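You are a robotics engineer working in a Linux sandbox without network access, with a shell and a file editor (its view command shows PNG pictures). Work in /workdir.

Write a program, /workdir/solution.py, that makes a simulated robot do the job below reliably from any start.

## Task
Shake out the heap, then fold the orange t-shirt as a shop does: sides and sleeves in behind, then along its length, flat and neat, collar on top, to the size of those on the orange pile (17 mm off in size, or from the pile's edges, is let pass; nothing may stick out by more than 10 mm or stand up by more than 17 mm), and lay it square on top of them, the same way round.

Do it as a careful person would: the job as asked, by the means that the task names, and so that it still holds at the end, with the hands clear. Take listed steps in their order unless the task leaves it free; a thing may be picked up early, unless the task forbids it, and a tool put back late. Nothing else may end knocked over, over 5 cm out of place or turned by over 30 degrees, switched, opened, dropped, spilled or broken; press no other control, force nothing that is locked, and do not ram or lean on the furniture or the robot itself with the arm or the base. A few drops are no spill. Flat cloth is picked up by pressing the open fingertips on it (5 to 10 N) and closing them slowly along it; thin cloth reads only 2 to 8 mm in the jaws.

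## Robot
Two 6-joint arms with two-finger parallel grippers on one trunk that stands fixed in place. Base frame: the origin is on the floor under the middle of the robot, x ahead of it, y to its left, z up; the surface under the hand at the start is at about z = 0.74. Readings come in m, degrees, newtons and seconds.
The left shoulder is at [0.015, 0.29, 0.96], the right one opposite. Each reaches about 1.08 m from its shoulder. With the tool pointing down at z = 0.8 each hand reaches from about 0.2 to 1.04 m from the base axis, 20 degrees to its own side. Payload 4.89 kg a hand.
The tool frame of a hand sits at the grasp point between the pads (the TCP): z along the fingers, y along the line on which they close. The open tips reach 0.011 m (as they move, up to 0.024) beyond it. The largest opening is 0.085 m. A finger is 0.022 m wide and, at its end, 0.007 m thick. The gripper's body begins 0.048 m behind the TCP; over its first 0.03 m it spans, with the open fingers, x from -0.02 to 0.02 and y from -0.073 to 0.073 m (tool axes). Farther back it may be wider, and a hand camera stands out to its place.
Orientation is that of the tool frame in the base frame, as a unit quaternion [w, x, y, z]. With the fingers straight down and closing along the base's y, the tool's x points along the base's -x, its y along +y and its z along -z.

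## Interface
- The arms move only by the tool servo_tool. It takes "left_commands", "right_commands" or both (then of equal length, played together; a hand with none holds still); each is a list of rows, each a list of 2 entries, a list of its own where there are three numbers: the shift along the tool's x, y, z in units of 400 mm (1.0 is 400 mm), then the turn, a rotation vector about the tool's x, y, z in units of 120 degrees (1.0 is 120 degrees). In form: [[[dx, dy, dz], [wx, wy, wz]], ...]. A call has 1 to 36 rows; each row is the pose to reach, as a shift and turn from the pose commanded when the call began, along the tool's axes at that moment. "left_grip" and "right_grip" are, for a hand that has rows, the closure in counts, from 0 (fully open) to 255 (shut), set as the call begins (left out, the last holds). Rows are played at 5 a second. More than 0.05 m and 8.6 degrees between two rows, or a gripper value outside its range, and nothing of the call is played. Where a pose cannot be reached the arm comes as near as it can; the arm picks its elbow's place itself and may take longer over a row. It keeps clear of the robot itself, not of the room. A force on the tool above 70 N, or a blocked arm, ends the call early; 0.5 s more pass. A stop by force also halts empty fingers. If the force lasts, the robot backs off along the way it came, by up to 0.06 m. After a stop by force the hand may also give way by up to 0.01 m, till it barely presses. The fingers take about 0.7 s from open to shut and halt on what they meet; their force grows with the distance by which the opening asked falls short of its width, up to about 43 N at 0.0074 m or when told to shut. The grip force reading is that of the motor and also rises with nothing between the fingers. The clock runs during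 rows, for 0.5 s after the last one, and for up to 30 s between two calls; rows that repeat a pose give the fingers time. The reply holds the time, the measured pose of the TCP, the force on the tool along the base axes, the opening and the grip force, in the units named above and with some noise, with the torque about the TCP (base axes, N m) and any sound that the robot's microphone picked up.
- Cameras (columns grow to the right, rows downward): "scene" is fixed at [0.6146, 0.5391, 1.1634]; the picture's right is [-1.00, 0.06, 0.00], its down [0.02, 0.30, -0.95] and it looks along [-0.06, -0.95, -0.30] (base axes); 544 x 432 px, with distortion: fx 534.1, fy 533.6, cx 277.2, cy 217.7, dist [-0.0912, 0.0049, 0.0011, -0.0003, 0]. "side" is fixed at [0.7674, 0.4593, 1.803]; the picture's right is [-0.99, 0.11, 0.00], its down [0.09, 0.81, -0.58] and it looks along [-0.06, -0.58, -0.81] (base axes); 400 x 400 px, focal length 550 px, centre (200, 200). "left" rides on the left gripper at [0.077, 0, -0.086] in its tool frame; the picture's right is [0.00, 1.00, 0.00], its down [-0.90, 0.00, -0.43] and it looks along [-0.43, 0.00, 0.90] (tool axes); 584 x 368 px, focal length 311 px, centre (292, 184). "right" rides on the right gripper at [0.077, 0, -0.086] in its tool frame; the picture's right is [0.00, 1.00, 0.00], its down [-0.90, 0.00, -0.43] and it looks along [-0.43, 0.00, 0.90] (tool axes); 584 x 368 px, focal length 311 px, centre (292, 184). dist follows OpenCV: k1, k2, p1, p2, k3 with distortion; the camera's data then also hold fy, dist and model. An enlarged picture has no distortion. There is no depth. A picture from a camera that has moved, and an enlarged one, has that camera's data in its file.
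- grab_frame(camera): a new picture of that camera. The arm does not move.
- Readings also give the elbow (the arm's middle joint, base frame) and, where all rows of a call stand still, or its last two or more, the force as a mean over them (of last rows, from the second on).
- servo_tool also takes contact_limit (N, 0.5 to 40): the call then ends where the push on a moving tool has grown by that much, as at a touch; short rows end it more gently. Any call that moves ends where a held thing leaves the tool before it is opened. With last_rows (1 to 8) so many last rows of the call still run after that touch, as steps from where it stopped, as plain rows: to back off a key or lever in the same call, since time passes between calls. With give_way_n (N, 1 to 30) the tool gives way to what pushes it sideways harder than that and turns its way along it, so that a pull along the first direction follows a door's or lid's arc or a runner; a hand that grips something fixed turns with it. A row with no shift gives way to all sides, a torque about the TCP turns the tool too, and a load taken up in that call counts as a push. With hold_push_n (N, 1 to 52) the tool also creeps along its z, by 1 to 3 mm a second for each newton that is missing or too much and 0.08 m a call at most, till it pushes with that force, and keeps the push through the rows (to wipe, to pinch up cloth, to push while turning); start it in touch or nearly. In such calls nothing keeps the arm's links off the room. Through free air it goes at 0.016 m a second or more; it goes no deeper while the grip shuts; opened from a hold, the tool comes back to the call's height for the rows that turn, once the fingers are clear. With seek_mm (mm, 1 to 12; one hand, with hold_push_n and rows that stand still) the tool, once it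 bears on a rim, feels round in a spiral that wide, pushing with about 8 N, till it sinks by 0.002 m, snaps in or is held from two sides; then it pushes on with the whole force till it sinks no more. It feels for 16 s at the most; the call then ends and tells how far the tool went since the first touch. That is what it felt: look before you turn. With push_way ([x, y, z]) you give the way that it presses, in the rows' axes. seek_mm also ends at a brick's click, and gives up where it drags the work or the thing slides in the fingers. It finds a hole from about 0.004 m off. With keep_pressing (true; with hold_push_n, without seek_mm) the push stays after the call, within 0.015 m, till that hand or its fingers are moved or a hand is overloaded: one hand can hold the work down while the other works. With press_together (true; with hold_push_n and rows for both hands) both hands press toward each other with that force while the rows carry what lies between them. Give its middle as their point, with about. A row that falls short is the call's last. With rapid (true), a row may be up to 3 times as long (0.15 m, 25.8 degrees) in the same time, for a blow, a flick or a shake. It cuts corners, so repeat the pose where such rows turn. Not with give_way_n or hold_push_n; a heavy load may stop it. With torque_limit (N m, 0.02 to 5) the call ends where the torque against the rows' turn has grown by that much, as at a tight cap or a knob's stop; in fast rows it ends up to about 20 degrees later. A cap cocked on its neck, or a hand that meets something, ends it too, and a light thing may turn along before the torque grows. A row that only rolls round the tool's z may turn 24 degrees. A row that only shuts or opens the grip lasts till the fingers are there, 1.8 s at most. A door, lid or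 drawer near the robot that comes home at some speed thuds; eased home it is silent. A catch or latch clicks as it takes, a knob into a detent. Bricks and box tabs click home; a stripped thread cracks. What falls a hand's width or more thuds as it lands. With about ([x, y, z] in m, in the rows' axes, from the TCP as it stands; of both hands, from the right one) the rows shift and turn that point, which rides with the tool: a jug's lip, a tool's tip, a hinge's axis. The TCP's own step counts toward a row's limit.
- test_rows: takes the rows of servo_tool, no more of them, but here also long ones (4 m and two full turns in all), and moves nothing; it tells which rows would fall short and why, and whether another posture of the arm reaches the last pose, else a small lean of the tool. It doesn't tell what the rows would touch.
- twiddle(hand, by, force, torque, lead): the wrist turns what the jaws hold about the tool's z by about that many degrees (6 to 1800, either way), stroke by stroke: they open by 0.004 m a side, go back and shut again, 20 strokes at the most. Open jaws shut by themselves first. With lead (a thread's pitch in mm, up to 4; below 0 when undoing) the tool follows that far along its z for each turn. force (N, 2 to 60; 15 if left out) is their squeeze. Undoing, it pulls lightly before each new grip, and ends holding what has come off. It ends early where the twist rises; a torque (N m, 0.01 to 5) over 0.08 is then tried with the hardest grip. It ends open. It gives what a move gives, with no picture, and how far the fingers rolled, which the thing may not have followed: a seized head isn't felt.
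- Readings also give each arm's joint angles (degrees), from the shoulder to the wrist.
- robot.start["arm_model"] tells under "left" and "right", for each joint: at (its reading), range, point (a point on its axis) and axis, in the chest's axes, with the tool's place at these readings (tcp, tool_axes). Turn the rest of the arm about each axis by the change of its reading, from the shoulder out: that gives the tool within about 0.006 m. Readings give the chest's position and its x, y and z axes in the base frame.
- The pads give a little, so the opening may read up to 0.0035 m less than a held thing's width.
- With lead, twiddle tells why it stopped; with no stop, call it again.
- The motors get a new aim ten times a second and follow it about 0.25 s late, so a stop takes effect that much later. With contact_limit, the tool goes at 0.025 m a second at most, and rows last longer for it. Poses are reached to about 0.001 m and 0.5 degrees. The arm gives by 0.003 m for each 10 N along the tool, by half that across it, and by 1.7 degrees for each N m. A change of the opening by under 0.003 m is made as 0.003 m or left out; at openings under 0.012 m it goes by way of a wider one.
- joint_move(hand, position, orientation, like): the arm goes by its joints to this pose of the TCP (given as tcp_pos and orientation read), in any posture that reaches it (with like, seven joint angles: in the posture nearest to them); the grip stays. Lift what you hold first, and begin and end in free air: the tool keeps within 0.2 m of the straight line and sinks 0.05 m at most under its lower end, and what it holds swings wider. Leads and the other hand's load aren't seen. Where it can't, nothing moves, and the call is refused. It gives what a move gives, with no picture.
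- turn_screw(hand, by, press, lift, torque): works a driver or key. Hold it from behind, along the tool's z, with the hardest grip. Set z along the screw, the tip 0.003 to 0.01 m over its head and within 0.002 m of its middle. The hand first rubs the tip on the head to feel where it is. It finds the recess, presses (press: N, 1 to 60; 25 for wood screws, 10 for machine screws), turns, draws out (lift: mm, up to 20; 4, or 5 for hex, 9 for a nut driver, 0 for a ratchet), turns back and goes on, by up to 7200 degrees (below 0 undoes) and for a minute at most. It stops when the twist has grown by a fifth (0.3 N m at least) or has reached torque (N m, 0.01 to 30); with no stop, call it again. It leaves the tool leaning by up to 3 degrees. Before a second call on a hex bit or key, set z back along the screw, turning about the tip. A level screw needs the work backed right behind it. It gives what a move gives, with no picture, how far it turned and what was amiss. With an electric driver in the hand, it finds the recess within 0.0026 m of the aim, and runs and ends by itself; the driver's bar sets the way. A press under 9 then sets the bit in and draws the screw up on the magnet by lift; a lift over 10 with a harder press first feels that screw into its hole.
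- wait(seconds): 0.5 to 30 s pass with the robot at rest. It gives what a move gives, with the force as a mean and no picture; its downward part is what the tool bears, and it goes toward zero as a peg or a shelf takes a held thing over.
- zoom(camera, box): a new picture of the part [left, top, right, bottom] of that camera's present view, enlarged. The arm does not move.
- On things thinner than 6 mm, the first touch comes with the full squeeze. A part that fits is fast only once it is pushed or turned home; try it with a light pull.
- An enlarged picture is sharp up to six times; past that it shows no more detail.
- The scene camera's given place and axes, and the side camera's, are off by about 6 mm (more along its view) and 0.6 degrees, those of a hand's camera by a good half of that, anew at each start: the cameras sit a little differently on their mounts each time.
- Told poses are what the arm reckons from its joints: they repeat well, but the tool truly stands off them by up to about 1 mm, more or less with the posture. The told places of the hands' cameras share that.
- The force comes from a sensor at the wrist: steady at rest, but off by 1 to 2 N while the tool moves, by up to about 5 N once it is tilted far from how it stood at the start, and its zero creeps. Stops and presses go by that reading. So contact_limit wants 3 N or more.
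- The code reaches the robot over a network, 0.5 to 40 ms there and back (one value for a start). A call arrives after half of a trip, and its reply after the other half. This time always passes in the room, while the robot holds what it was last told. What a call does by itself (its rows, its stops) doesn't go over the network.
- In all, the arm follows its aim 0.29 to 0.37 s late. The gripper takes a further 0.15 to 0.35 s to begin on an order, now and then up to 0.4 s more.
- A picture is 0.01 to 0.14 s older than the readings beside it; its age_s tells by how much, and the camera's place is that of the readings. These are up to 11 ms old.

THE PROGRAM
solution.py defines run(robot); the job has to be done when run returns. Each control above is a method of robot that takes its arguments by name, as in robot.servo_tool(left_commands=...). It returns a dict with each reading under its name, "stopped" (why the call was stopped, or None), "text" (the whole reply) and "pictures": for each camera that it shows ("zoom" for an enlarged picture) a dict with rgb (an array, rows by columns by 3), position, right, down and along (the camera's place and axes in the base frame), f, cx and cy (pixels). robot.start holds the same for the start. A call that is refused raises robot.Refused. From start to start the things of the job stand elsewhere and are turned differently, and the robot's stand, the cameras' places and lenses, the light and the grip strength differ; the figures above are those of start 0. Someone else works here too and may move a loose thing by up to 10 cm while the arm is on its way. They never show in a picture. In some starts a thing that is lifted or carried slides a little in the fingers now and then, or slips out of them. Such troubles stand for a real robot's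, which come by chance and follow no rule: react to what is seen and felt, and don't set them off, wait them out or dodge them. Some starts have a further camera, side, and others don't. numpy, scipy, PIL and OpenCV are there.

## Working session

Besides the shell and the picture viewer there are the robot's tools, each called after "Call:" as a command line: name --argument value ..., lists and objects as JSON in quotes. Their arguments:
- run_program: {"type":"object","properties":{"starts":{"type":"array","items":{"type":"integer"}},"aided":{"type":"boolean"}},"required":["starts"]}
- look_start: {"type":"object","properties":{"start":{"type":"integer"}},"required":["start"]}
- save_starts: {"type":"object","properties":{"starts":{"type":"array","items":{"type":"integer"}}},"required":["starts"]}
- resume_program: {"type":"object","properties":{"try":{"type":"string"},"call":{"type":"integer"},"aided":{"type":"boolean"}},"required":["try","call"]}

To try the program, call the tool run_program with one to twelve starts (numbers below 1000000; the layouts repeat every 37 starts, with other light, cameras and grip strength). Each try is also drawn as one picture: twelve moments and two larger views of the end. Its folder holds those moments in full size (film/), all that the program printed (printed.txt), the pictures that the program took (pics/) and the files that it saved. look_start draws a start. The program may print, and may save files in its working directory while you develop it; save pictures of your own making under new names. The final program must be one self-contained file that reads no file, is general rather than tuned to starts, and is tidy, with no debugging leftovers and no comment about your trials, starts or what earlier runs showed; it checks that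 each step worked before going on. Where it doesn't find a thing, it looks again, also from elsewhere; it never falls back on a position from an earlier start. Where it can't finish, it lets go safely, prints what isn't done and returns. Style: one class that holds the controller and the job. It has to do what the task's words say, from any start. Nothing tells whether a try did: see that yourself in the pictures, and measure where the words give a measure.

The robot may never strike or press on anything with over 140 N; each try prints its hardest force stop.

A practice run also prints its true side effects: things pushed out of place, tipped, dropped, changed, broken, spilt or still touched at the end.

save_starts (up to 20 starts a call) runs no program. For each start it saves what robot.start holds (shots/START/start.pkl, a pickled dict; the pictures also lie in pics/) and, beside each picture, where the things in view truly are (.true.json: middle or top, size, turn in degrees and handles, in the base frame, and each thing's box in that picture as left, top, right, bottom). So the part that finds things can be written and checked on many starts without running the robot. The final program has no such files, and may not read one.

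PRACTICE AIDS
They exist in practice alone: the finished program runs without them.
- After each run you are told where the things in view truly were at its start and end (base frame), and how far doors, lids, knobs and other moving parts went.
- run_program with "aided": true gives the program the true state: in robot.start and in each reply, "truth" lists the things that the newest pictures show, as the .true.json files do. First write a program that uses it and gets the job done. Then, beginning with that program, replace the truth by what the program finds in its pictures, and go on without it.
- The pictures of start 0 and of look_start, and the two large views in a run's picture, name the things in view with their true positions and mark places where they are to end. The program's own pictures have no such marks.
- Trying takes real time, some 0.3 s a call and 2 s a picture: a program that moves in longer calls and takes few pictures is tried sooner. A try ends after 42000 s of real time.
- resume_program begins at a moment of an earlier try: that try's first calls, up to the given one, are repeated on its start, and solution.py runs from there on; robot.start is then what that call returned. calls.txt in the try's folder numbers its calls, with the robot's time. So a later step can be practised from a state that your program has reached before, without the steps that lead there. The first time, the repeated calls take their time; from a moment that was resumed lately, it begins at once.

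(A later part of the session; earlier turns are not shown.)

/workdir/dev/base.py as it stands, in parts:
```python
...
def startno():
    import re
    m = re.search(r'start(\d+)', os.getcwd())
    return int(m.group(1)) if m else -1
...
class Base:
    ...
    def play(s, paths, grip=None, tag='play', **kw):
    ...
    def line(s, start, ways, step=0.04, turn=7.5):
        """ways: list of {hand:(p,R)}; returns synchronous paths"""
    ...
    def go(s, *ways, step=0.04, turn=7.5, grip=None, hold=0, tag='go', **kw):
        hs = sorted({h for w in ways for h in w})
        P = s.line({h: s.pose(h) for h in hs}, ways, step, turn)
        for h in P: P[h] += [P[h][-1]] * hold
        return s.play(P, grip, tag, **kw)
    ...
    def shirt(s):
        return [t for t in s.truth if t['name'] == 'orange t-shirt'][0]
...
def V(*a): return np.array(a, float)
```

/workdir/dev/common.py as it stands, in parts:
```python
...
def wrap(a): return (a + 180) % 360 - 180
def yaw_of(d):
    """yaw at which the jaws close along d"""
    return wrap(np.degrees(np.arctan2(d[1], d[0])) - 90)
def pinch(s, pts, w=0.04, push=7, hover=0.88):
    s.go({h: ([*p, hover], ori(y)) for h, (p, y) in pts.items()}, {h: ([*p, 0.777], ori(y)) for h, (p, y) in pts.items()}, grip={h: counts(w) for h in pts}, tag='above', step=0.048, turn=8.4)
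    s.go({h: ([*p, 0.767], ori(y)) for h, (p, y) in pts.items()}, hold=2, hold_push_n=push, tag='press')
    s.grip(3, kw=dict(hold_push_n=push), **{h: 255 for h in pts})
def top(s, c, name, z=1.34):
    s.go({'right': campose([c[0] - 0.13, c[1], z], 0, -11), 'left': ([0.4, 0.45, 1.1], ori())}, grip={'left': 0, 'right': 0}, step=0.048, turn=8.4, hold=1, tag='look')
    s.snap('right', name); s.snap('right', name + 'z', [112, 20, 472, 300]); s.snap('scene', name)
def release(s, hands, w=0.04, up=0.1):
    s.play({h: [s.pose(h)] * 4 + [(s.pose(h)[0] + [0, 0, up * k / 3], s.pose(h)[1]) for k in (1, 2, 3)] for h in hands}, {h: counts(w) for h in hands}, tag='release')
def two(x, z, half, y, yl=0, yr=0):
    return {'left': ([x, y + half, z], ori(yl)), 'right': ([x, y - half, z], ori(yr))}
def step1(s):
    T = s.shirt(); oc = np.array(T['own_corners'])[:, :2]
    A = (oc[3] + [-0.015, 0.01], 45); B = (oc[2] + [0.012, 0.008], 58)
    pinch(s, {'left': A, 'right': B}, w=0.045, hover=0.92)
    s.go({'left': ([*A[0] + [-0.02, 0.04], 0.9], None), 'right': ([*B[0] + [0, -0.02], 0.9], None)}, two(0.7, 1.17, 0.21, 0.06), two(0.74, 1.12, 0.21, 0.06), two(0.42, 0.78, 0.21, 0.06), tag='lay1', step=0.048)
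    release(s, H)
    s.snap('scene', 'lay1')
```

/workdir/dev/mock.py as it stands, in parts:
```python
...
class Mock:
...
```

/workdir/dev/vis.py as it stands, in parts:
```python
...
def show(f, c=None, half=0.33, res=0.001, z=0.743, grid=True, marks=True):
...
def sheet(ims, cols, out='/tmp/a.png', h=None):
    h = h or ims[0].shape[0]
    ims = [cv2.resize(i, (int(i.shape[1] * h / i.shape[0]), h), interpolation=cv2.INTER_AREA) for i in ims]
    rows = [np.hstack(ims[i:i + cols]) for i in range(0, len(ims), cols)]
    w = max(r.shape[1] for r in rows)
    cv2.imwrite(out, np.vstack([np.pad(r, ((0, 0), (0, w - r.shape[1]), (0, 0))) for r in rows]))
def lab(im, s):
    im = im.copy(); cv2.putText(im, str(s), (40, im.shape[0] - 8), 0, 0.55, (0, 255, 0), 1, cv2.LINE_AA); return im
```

View /tmp/a.png

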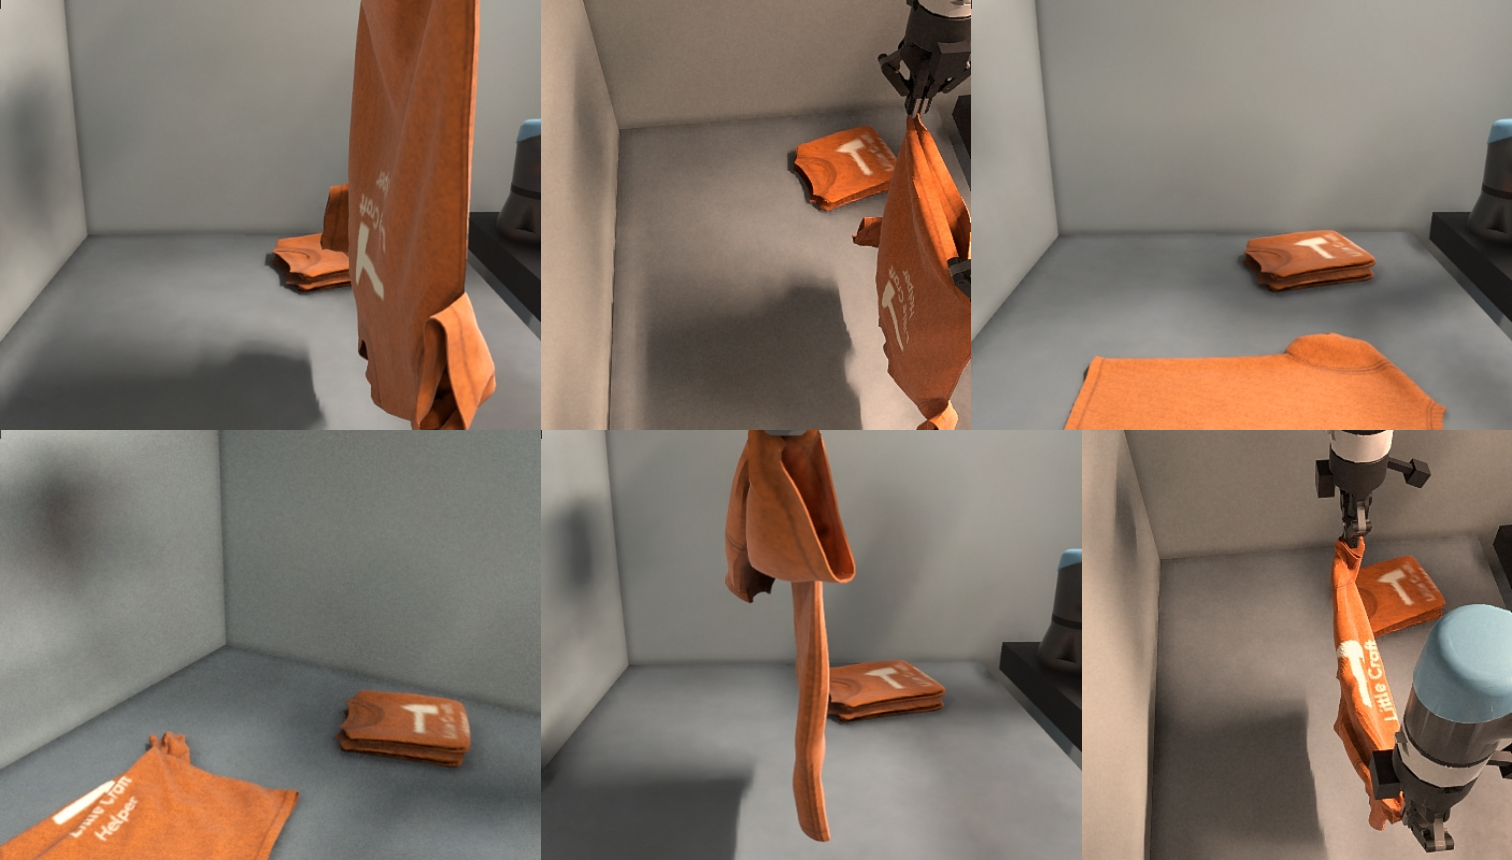

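```bash
cd /workdir; cat > dev/e5.py <<'E'
def run(robot):
    s = Base(robot); v = startno() // 37
    T = s.shirt(); oc = np.array(T['own_corners'])[:, :2]
    if v <= 3:
        A = (oc[3] + [-0.015, 0.01], 45); B = (oc[2] + [0.012, 0.008], 58); yl = yr = 0
        if v == 2: B = (oc[2] + [0.008, 0.018], -32); yr = -60; yl = 0
        half = 0.232 if v == 3 else 0.215
        pinch(s, {'left': A, 'right': B}, w=0.045, hover=0.92)
        W = lambda x, z: two(x, z, half, 0.06, yl, yr)
        s.go({'left': ([*A[0] + [-0.02, 0.04], 0.9], None), 'right': ([*B[0] + [0, -0.02], 0.9], None)}, W(0.5, 1.17), tag='lift', step=0.048)
        P = [W(0.5, z) for z in (1.11, 1.11, 1.2, 1.2, 1.11, 1.11, 1.17, 1.17)]
        s.play({h: [p[h] for p in P] for h in H}, rapid=True, tag='shake')
        s.go(W(0.27, 1.12), W(0.44, 0.89), W(0.6, 0.775), tag='lay1', step=0.048)
        release(s, H)
        top(s, (0.55, 0.07), 'lay1')
        oc = np.array(s.shirt()['own_corners'])[:, :2]
        a, b = (oc[0], oc[1]) if oc[0][1] > oc[1][1] else (oc[1], oc[0])
        e = (a - b) / np.linalg.norm(a - b); n = V(e[1], -e[0])
        pts = {'left': (a - 0.012 * e + 0.006 * n, wrap(yaw_of(n))), 'right': (b + 0.012 * e + 0.006 * n, wrap(yaw_of(-n)))}
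        pinch(s, pts)
        half = np.linalg.norm(pts['left'][0] - pts['right'][0]) / 2
        x0 = (a[0] + b[0]) / 2
        W = lambda x, z: two(x, z, half, 0.06, -90, 90)
        if v == 1: s.go(W(0.6, 0.99), W(0.9, 0.775), tag='turn')
        else: s.go(W(x0 + 0.1, 0.86), W(0.78, 0.86), W(0.9, 0.775), tag='turn')
        release(s, H)
        top(s, (0.66, 0.07), 'flat')
        return
    step1(s)
    oc = np.array(s.shirt()['own_corners'])[:, :2]
    a, b = (oc[0], oc[1]) if oc[0][1] > oc[1][1] else (oc[1], oc[0])
    e = (a - b) / np.linalg.norm(a - b); n = V(e[1], -e[0])
    pts = {'left': (a - 0.012 * e, wrap(yaw_of(n))), 'right': (b + 0.012 * e, wrap(yaw_of(-n)))}
    pinch(s, pts)
    half = np.linalg.norm(pts['left'][0] - pts['right'][0]) / 2
    W = lambda x, z: two(x, z, half, 0.07, -90, 90)
    s.go(W(0.66, 0.9), W(0.36, 1.24), W(0.82, 0.775), tag='lay2', step=0.048)
    release(s, H)
    top(s, (0.6, 0.07), 'hemlay')
    oc = np.array(s.shirt()['own_corners'])[:, :2]; neck = np.array(s.shirt()['neck'][:2])
    o = (oc[0] + oc[1]) / 2; u = (neck - o) / np.linalg.norm(neck - o); lat = V(u[1], -u[0])
    if v == 4:
        pts = {'left': (neck - 0.035 * u + 0.125 * lat, -90), 'right': (neck - 0.035 * u - 0.125 * lat, 90)}
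        pinch(s, pts)
        W = lambda x, z: two(x, z, 0.125, 0.07, -90, 90)
        s.go(W(0.5, 0.9), W(0.7, 1.2), W(0.76, 1.16), W(0.38, 0.775), tag='lay3', step=0.048)
    else:
        pts = {'left': (neck - 0.11 * u + 0.175 * lat, 0), 'right': (neck - 0.11 * u - 0.175 * lat, 0)}
        pinch(s, pts)
        s.go({h: ([*p + 0.02 * lat * k, 0.83], None) for (h, (p, y)), k in zip(pts.items(), (1, -1))}, {h: ([*p + 0.03 * lat * k, 0.775], None) for (h, (p, y)), k in zip(pts.items(), (1, -1))}, step=0.02)
    release(s, H)
    top(s, (0.6, 0.07), 'flat')
E
cat dev/base.py dev/kinpart.py dev/common.py dev/e5.py > solution.py
cat > /tmp/t.py <<'E'
import sys, os; sys.path.insert(0,'/workdir/dev')
from mock import Mock
for v in range(6):
    def truths(m):
        if v<4: oc=[[0.31,0.21,0.75],[0.33,-0.10,0.75],[0.6,-0.16,0.75],[0.6,0.26,0.75]]
        elif m.k<8: oc=[[0.71,0.19,0.75],[0.70,-0.12,0.75],[0.41,-0.16,0.75],[0.43,0.26,0.75]]
        else: oc=[[0.82,0.225,0.75],[0.82,-0.085,0.75],[0.45,-0.16,0.75],[0.45,0.30,0.75]]
        return [dict(name='orange t-shirt',own_corners=oc,neck=[0.41,0.07,0.75],lies_open=1,top_z=1)]
    d=f'/tmp/mock/start{v*37}'; os.makedirs(d,exist_ok=True); os.chdir(d)
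    g={}; exec(open('/workdir/solution.py').read(),g); m=Mock(truths); g['run'](m); print(v,'time',m.st['time_s'])
E
python /tmp/t.py
```

```text
tight call 12 [0.058 0.02  0.196] [0.9  0.2  0.78] [ 0.9  -0.08  0.78]
tight call 13 [0.044 0.007 0.197] [0.9  0.2  0.88] [ 0.9  -0.08  0.88]
tight call 14 [ 0.081 -0.021  0.202] [0.4  0.45 1.1 ] [0.59 0.07 1.24]
0 time 33.0
tight call 12 [0.058 0.02  0.196] [0.9  0.2  0.78] [ 0.9  -0.08  0.78]
tight call 13 [0.044 0.007 0.197] [0.9  0.2  0.88] [ 0.9  -0.08  0.88]
tight call 14 [ 0.081 -0.021  0.202] [0.4  0.45 1.1 ] [0.59 0.07 1.24]
1 time 33.6
tight call 12 [0.058 0.02  0.196] [0.9  0.2  0.78] [ 0.9  -0.08  0.78]
tight call 13 [0.044 0.007 0.197] [0.9  0.2  0.88] [ 0.9  -0.08  0.88]
tight call 14 [ 0.081 -0.021  0.202] [0.4  0.45 1.1 ] [0.59 0.07 1.24]
2 time 33.0
tight call 12 [0.058 0.02  0.196] [0.9  0.2  0.78] [ 0.9  -0.08  0.78]
tight call 13 [0.044 0.007 0.197] [0.9  0.2  0.88] [ 0.9  -0.08  0.88]
tight call 14 [ 0.081 -0.021  0.202] [0.4  0.45 1.1 ] [0.59 0.07 1.24]
3 time 33.0
tight call 11 [0.157 0.014 0.201] [0.4  0.45 1.1 ] [0.53 0.07 1.24]
tight call 15 [0.053 0.008 0.16 ] [0.38 0.2  0.77] [ 0.38 -0.05  0.77]
tight call 17 [0.379 0.014 0.169] [0.4  0.45 1.1 ] [0.53 0.07 1.24]
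4 time 44.300000000000004
tight call 11 [0.157 0.014 0.201] [0.4  0.45 1.1 ] [0.53 0.07 1.24]
tight call 17 [0.379 0.014 0.276] [0.4  0.45 1.1 ] [0.53 0.07 1.24]
5 time 39.900000000000006
```

```bash
cd /workdir; sed -i 's/top(s, (0.66, 0.07)/top(s, (0.62, 0.03)/' dev/e5.py; cat dev/base.py dev/kinpart.py dev/common.py dev/e5.py > solution.py
```

```text
(no output)
```

Call:
run_program --starts '[0,37,74,111,148,185]' --aided true

```text
start 0: the program ran to its end; ended at 39 s after 20 calls; force stops 0; side effects: none; picture: runs/008_start0/film.png
truly, at the start (base frame, m): orange t-shirt middle [0.712, -0.095, 0.772], its own corners (two of the hem, then the upper outer ends) [[0.634, -0.112, 0.741], [0.704, -0.092, 0.741], [0.775, -0.185, 0.741], [0.646, -0.027, 0.741]], the middle of its top edge [0.798, -0.105, 0.745], 20% lying open; folded orange t-shirt middle [0.467, -0.394, 0.771], turned -74.0 degrees; folded orange t-shirt middle [0.476, -0.382, 0.75], turned -77.0 degrees
truly, at the end (base frame, m): orange t-shirt middle [0.698, 0.055, 0.745], its own corners (two of the hem, then the upper outer ends) [[0.891, 0.224, 0.756], [0.889, -0.083, 0.76], [0.604, -0.175, 0.741], [0.605, 0.269, 0.741]], the middle of its top edge [0.506, 0.054, 0.742], 89% lying open

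start 37: the program ran to its end; ended at 41 s after 20 calls; force stops 0; side effects: none; picture: runs/008_start37/film.png
truly, at the start (base frame, m): orange t-shirt middle [0.712, -0.095, 0.772], its own corners (two of the hem, then the upper outer ends) [[0.634, -0.112, 0.741], [0.704, -0.093, 0.741], [0.775, -0.185, 0.741], [0.646, -0.028, 0.741]], the middle of its top edge [0.798, -0.105, 0.745], 20% lying open; folded orange t-shirt middle [0.467, -0.394, 0.771], turned -74.0 degrees; folded orange t-shirt middle [0.476, -0.382, 0.75], turned -77.0 degrees
truly, at the end (base frame, m): orange t-shirt middle [0.694, 0.055, 0.745], its own corners (two of the hem, then the upper outer ends) [[0.907, 0.214, 0.75], [0.913, -0.076, 0.757], [0.593, -0.18, 0.744], [0.607, 0.275, 0.742]], the middle of its top edge [0.502, 0.055, 0.742], 93% lying open

start 74: the program ran to its end; ended at 40 s after 20 calls; force stops 0; side effects: none; picture: runs/008_start74/film.png
truly, at the start (base frame, m): orange t-shirt middle [0.712, -0.095, 0.772], its own corners (two of the hem, then the upper outer ends) [[0.634, -0.112, 0.741], [0.704, -0.092, 0.741], [0.775, -0.185, 0.741], [0.646, -0.027, 0.741]], the middle of its top edge [0.798, -0.105, 0.745], 20% lying open; folded orange t-shirt middle [0.467, -0.394, 0.771], turned -74.0 degrees; folded orange t-shirt middle [0.476, -0.382, 0.75], turned -77.0 degrees
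truly, at the end (base frame, m): orange t-shirt middle [0.706, 0.048, 0.744], its own corners (two of the hem, then the upper outer ends) [[0.908, 0.204, 0.754], [0.911, -0.09, 0.759], [0.623, -0.17, 0.743], [0.596, 0.269, 0.749]], the middle of its top edge [0.508, 0.046, 0.742], 94% lying open

start 111: the program ran to its end; ended at 40 s after 20 calls; force stops 0; side effects: none; picture: runs/008_start111/film.png
truly, at the start (base frame, m): orange t-shirt middle [0.712, -0.095, 0.772], its own corners (two of the hem, then the upper outer ends) [[0.634, -0.112, 0.741], [0.704, -0.093, 0.741], [0.775, -0.185, 0.741], [0.646, -0.028, 0.741]], the middle of its top edge [0.798, -0.105, 0.745], 20% lying open; folded orange t-shirt middle [0.467, -0.394, 0.771], turned -74.0 degrees; folded orange t-shirt middle [0.476, -0.382, 0.75], turned -77.0 degrees
truly, at the end (base frame, m): orange t-shirt middle [0.707, 0.058, 0.745], its own corners (two of the hem, then the upper outer ends) [[0.911, 0.217, 0.762], [0.921, -0.088, 0.757], [0.592, -0.183, 0.741], [0.61, 0.282, 0.746]], the middle of its top edge [0.517, 0.063, 0.742], 91% lying open

start 148: the program ran to its end; ended at 53 s after 24 calls; force stops 0; side effects: none; picture: runs/008_start148/film.png
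truly, at the start (base frame, m): orange t-shirt middle [0.712, -0.095, 0.772], its own corners (two of the hem, then the upper outer ends) [[0.634, -0.112, 0.741], [0.704, -0.093, 0.741], [0.775, -0.185, 0.741], [0.646, -0.028, 0.741]], the middle of its top edge [0.798, -0.105, 0.745], 20% lying open; folded orange t-shirt middle [0.467, -0.394, 0.771], turned -74.0 degrees; folded orange t-shirt middle [0.476, -0.382, 0.75], turned -77.0 degrees
truly, at the end (base frame, m): orange t-shirt middle [0.53, 0.068, 0.745], its own corners (two of the hem, then the upper outer ends) [[0.76, 0.215, 0.755], [0.75, -0.087, 0.742], [0.448, -0.11, 0.749], [0.442, 0.238, 0.741]], the middle of its top edge [0.335, 0.07, 0.742], 93% lying open

start 185: the program ran to its end; ended at 48 s after 24 calls; force stops 0; side effects: none; picture: runs/008_start185/film.png
truly, at the start (base frame, m): orange t-shirt middle [0.712, -0.095, 0.772], its own corners (two of the hem, then the upper outer ends) [[0.634, -0.112, 0.741], [0.704, -0.093, 0.741], [0.775, -0.185, 0.741], [0.646, -0.028, 0.741]], the middle of its top edge [0.798, -0.105, 0.745], 20% lying open; folded orange t-shirt middle [0.467, -0.394, 0.771], turned -74.0 degrees; folded orange t-shirt middle [0.476, -0.382, 0.75], turned -77.0 degrees
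truly, at the end (base frame, m): orange t-shirt middle [0.585, 0.09, 0.746], its own corners (two of the hem, then the upper outer ends) [[0.798, 0.234, 0.745], [0.778, -0.085, 0.749], [0.518, -0.093, 0.743], [0.531, 0.28, 0.741]], the middle of its top edge [0.415, 0.095, 0.742], 83% lying open
```

```bash
cd /workdir; cat > /tmp/s.py <<'E'
import sys; sys.path.insert(0,'/workdir/dev')
from vis import *
ims=[]
run=sys.argv[1]
for name in sys.argv[2:]:
  for s in (0,37,74,111,148,185):
    for f in sorted(glob.glob(f'/workdir/runs/{run}_start{s}/*_{name}_right.pkl')): ims.append(lab(show(f,half=0.3),'%d %s'%(s,name)))
sheet(ims,3 if len(ims)<=6 else 4,h=480 if len(ims)<=6 else 420)
E
python /tmp/s.py 008 flat lay1 hemlay; grep -h "snap.*flat_right" runs/008*/log.txt | sed 's/.*\], \([0-9.]*, [0-9.]*\))\]/\1/'
```

```text
0.89, 0.774
0.91, 0.768
0.93, 0.773
0.83, 0.773
0.93, 0.768
0.94, 0.769
```

View /tmp/a.png

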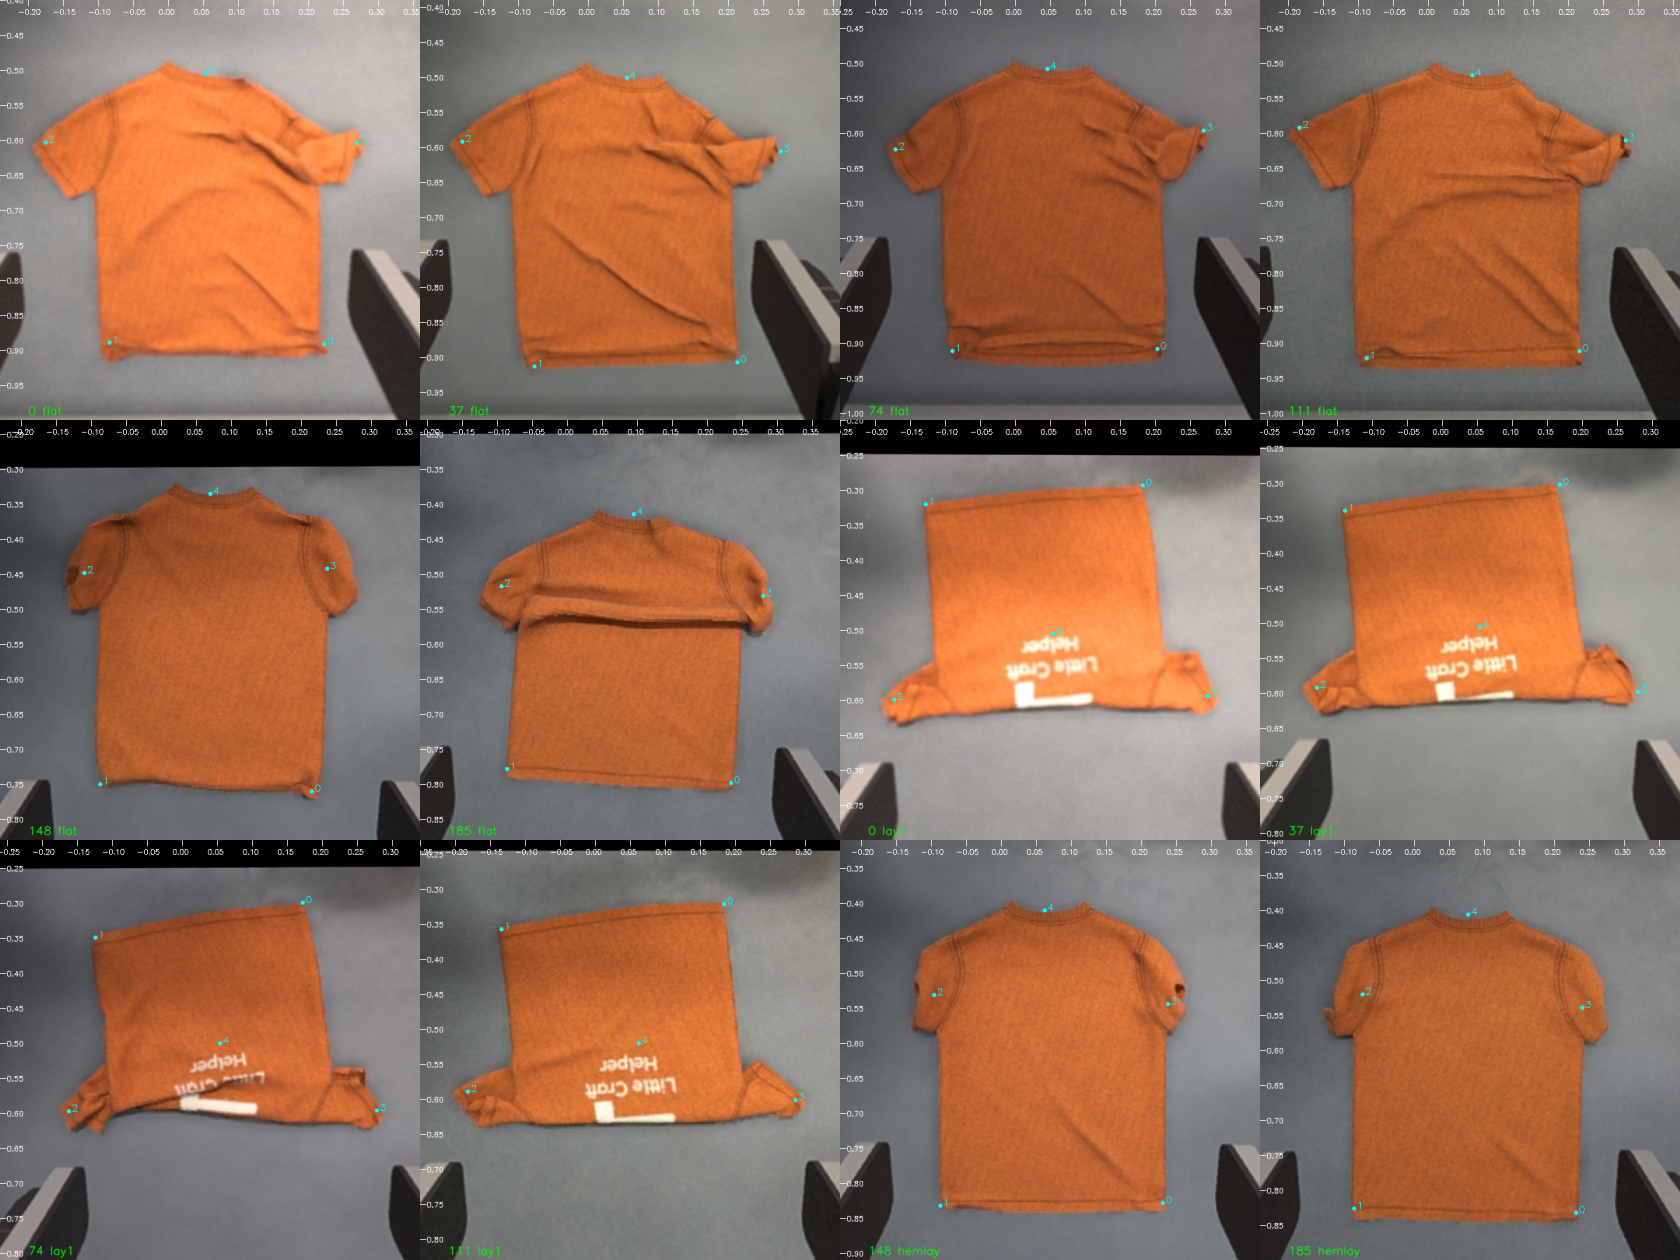

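```bash
cd /workdir; ls runs/004_start0 runs/005_start1; cat > /tmp/s2.py <<'E'
import sys; sys.path.insert(0,'/workdir/dev')
from vis import *
f=glob.glob('/workdir/runs/005_start1/*heapz_right.pkl')[0]
g=glob.glob('/workdir/runs/005_start4/*heapz_right.pkl')[0]
a=show(f,half=0.15,res=0.0004); b=show(g,half=0.15,res=0.0004)
sheet([a,b],2)
E
python /tmp/s2.py
```

```text
runs/004_start0:
01_survey_left.pkl
01_survey_left.png
02_survey_right.pkl
02_survey_right.png
03_survey_left.pkl
03_survey_left.png
04_pile_right.pkl
04_pile_right.png
05_in_scene.pkl
05_in_scene.png
06_lift_scene.pkl
06_lift_scene.png
07_lift_side.pkl
07_lift_side.png
08_lift_scene.pkl
08_lift_scene.png
calls.txt
film
film.png
pics
printed.txt
solution.py

runs/005_start1:
01_survey_right.pkl
01_survey_right.png
02_survey_left.pkl
02_survey_left.png
03_pile_right.pkl
03_pile_right.png
04_pilez_right.pkl
04_pilez_right.png
05_heap_right.pkl
05_heap_right.png
06_heapz_right.pkl
06_heapz_right.png
calls.txt
film
film.png
pics
printed.txt
solution.py
```

View /tmp/a.png

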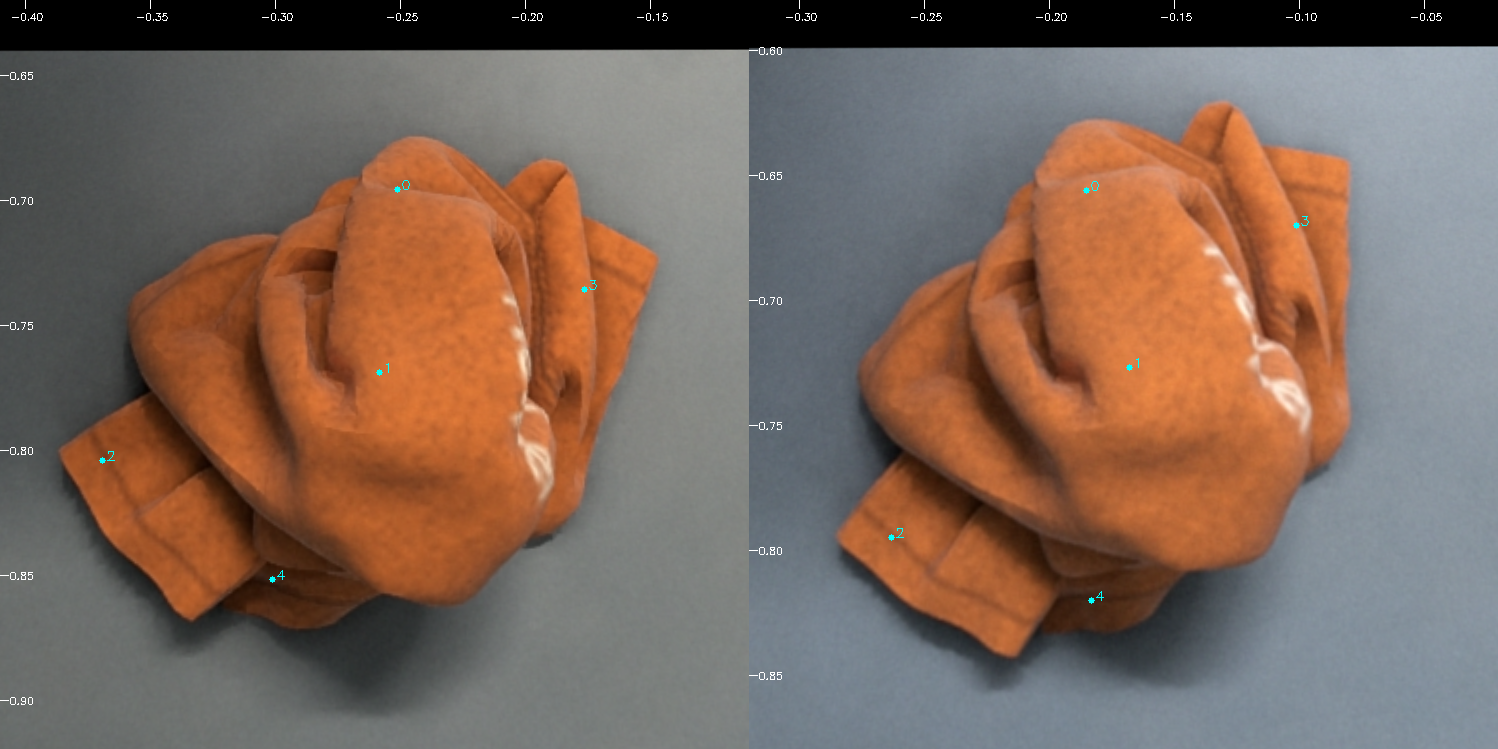

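```bash
cd /workdir; cat > dev/per.py <<'E'
TABLE = 0.74
RES = 0.001
def unit(v): return np.asarray(v, float) / np.linalg.norm(v)
def perp(v): return np.array([-v[1], v[0]])
def dirn(a): return np.array([np.cos(np.radians(a)), np.sin(np.radians(a))])
def ang(v): return np.degrees(np.arctan2(v[1], v[0]))
def proj(pic, P):
    d = np.asarray(P, float) - pic['position']; z = d @ pic['along']
    return np.stack([pic['cx'] + pic['f'] * (d @ pic['right']) / z, pic['cy'] + pic['f'] * (d @ pic['down']) / z], -1)
def plane(pic, uv, z):
    uv = np.asarray(uv, float)
    d = np.array(pic['along']) + ((uv[..., :1] - pic['cx']) * pic['right'] + (uv[..., 1:] - pic['cy']) * pic['down']) / pic['f']
    return (pic['position'] + d * ((z - pic['position'][2]) / d[..., 2:]))[..., :2]
def orange(rgb, up=3):
    im = cv2.GaussianBlur(rgb.astype(np.float32), (0, 0), 0.7)
    red = (im[..., 0] - im[..., 2]) / (im.sum(2) + 20)
    grey = np.median(im[(red < 0.15) & (im.sum(2) > 150)], axis=0)
    im *= grey.mean() / grey
    im = cv2.resize(im, None, fx=up, fy=up, interpolation=cv2.INTER_LINEAR)
    return ((im[..., 0] - im[..., 2]) / (im.sum(2) + 20) > 0.24) & (im[..., 0] > 1.25 * im[..., 1])
def outlines(pic, z=TABLE + 0.004):
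    m = orange(pic['rgb']).astype(np.uint8)
    cs = cv2.findContours(m, cv2.RETR_EXTERNAL, cv2.CHAIN_APPROX_NONE)[0]
    out = [plane(pic, (c[:, 0] + 0.5) / 3, z) for c in cs if len(c) > 50]
    return [resample(c) for c in out if cv2.contourArea(c.astype(np.float32)) > 0.008]
def resample(c, step=0.002):
    c = np.vstack([c, c[:1]]); d = np.r_[0, np.cumsum(np.linalg.norm(np.diff(c, axis=0), axis=1))]
    t = np.arange(0, d[-1], step / 4)
    c = np.stack([np.interp(t, d, c[:, k]) for k in (0, 1)], 1)
    from scipy.ndimage import gaussian_filter1d
    c = gaussian_filter1d(c, 2, axis=0, mode='wrap')[::4]
    return c if cv2.contourArea(c.astype(np.float32), True) > 0 else c[::-1]
def nearest(cs, c): return min(cs, key=lambda o: np.linalg.norm(o.mean(0) - c))
def fitline(P):
    vx, vy, x, y = cv2.fitLine((P * 1000).astype(np.float32), cv2.DIST_HUBER, 2, 0.01, 0.01).ravel()
    return np.array([x, y], float) / 1000, np.array([vx, vy], float)
def meet(a, b):
    t = np.linalg.solve(np.stack([a[1], -b[1]], 1), b[0] - a[0]); return a[0] + t[0] * a[1]
def find_hem(c, width=0.32, side=0.17):
    """returns (misfit, corner right of up, corner left of up, up)"""
    from scipy.spatial import cKDTree
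    tree = cKDTree(c); n = len(c); best = None
    t = np.linspace(0.05, 0.95, 12)[:, None]
    for i in range(0, n, 2):
        for k in range(135, 205, 3):
            a, b = c[i], c[(i + k) % n]; w = np.linalg.norm(b - a)
            if abs(w - width) > 0.04: continue
            up = perp((b - a) / w); da, db = c[i - int(side / 0.002)] - a, c[(i + k + int(side / 0.002)) % n] - b
            e = abs(w - width) * 0.5 + np.linalg.norm(da - up * side) + np.linalg.norm(db - up * side) + 0.5 * (k * 0.002 - w)
            if best is None or e < best[0]: best = (e, i, k)
    if best is None: return None
    e, i, k = best; part = lambda a, b: c[np.arange(a, b) % n]
    hem, sa, sb = fitline(part(i + 10, i + k - 10)), fitline(part(i - 85, i - 12)), fitline(part(i + k + 12, i + k + 85))
    a, b = meet(hem, sa), meet(hem, sb)
    up = perp(unit(b - a)); up = unit(sa[1] * np.sign(sa[1] @ up) + sb[1] * np.sign(sb[1] @ up))
    return e, a, b, up
def body(c):
    e, a, b, up = find_hem(c); o = (a + b) / 2; lat = perp(up)
    s, t = (c - o) @ lat, (c - o) @ up
    top = t > t.max() - 0.03
    pts = [c[np.argmax(np.where(sg * s > 0.02, t, -1))] for sg in (1, -1)]
    neck = (pts[0] + pts[1]) / 2
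    tips = {sg: c[np.argmax(np.where(t > 0.2, sg * s + 0.25 * t, -1))] for sg in (1, -1)}
    return dict(e=e, o=o, up=up, lat=lat, corners={1: a, -1: b}, neck=neck, collar=pts, tips=tips, length=(neck - o) @ up, width=np.linalg.norm(a - b))
E
cat > /tmp/s3.py <<'E'
import sys; sys.path.insert(0,'/workdir/dev')
from vis import *
import time
exec(open('/workdir/dev/per.py').read())
ims=[]
for f in sorted(glob.glob('/workdir/runs/008*/*flatz_right.pkl')+glob.glob('/workdir/runs/008*/*lay1z_right.pkl')[:2]):
    d=pickle.load(open(f,'rb')); T=[t for t in d['truth'] if t['name']=='orange t-shirt'][0]; cc=T['centre']
    im=show(f,half=0.3); x0,y0=round(cc[0]-0.3,2),round(cc[1]-0.3,2)
    px=lambda p:(int((p[1]-y0)*1000),int((p[0]-x0)*1000))
    t0=time.time(); c=nearest(outlines(d['pic']),cc[:2]); B=body(c)
    for p in c: cv2.circle(im,px(p),0,(0,255,0))
    for p in [*B['corners'].values(),*B['tips'].values(),B['neck'],*B['collar']]: cv2.circle(im,px(p),4,(255,0,255),-1)
    cv2.line(im,px(B['o']),px(B['o']+0.44*B['up']),(255,255,255))
    print(f[-32:],'e %.3f L %.3f W %.3f'%(B['e'],B['length'],B['width']),'t %.2f'%(time.time()-t0)); ims.append(im)
sheet(ims,4,h=400)
E
python /tmp/s3.py
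```

```text
ns/008_start0/02_lay1z_right.pkl e 0.035 L 0.322 W 0.317 t 0.55
ns/008_start0/05_flatz_right.pkl e 0.031 L 0.406 W 0.310 t 0.14
/008_start111/02_lay1z_right.pkl e 0.025 L 0.309 W 0.323 t 0.13
/008_start111/05_flatz_right.pkl e 0.016 L 0.401 W 0.318 t 0.14
/008_start148/06_flatz_right.pkl e 0.044 L 0.425 W 0.321 t 0.14
/008_start185/06_flatz_right.pkl e 0.018 L 0.386 W 0.324 t 0.13
s/008_start37/05_flatz_right.pkl e 0.031 L 0.416 W 0.310 t 0.14
s/008_start74/05_flatz_right.pkl e 0.028 L 0.410 W 0.311 t 0.14
```

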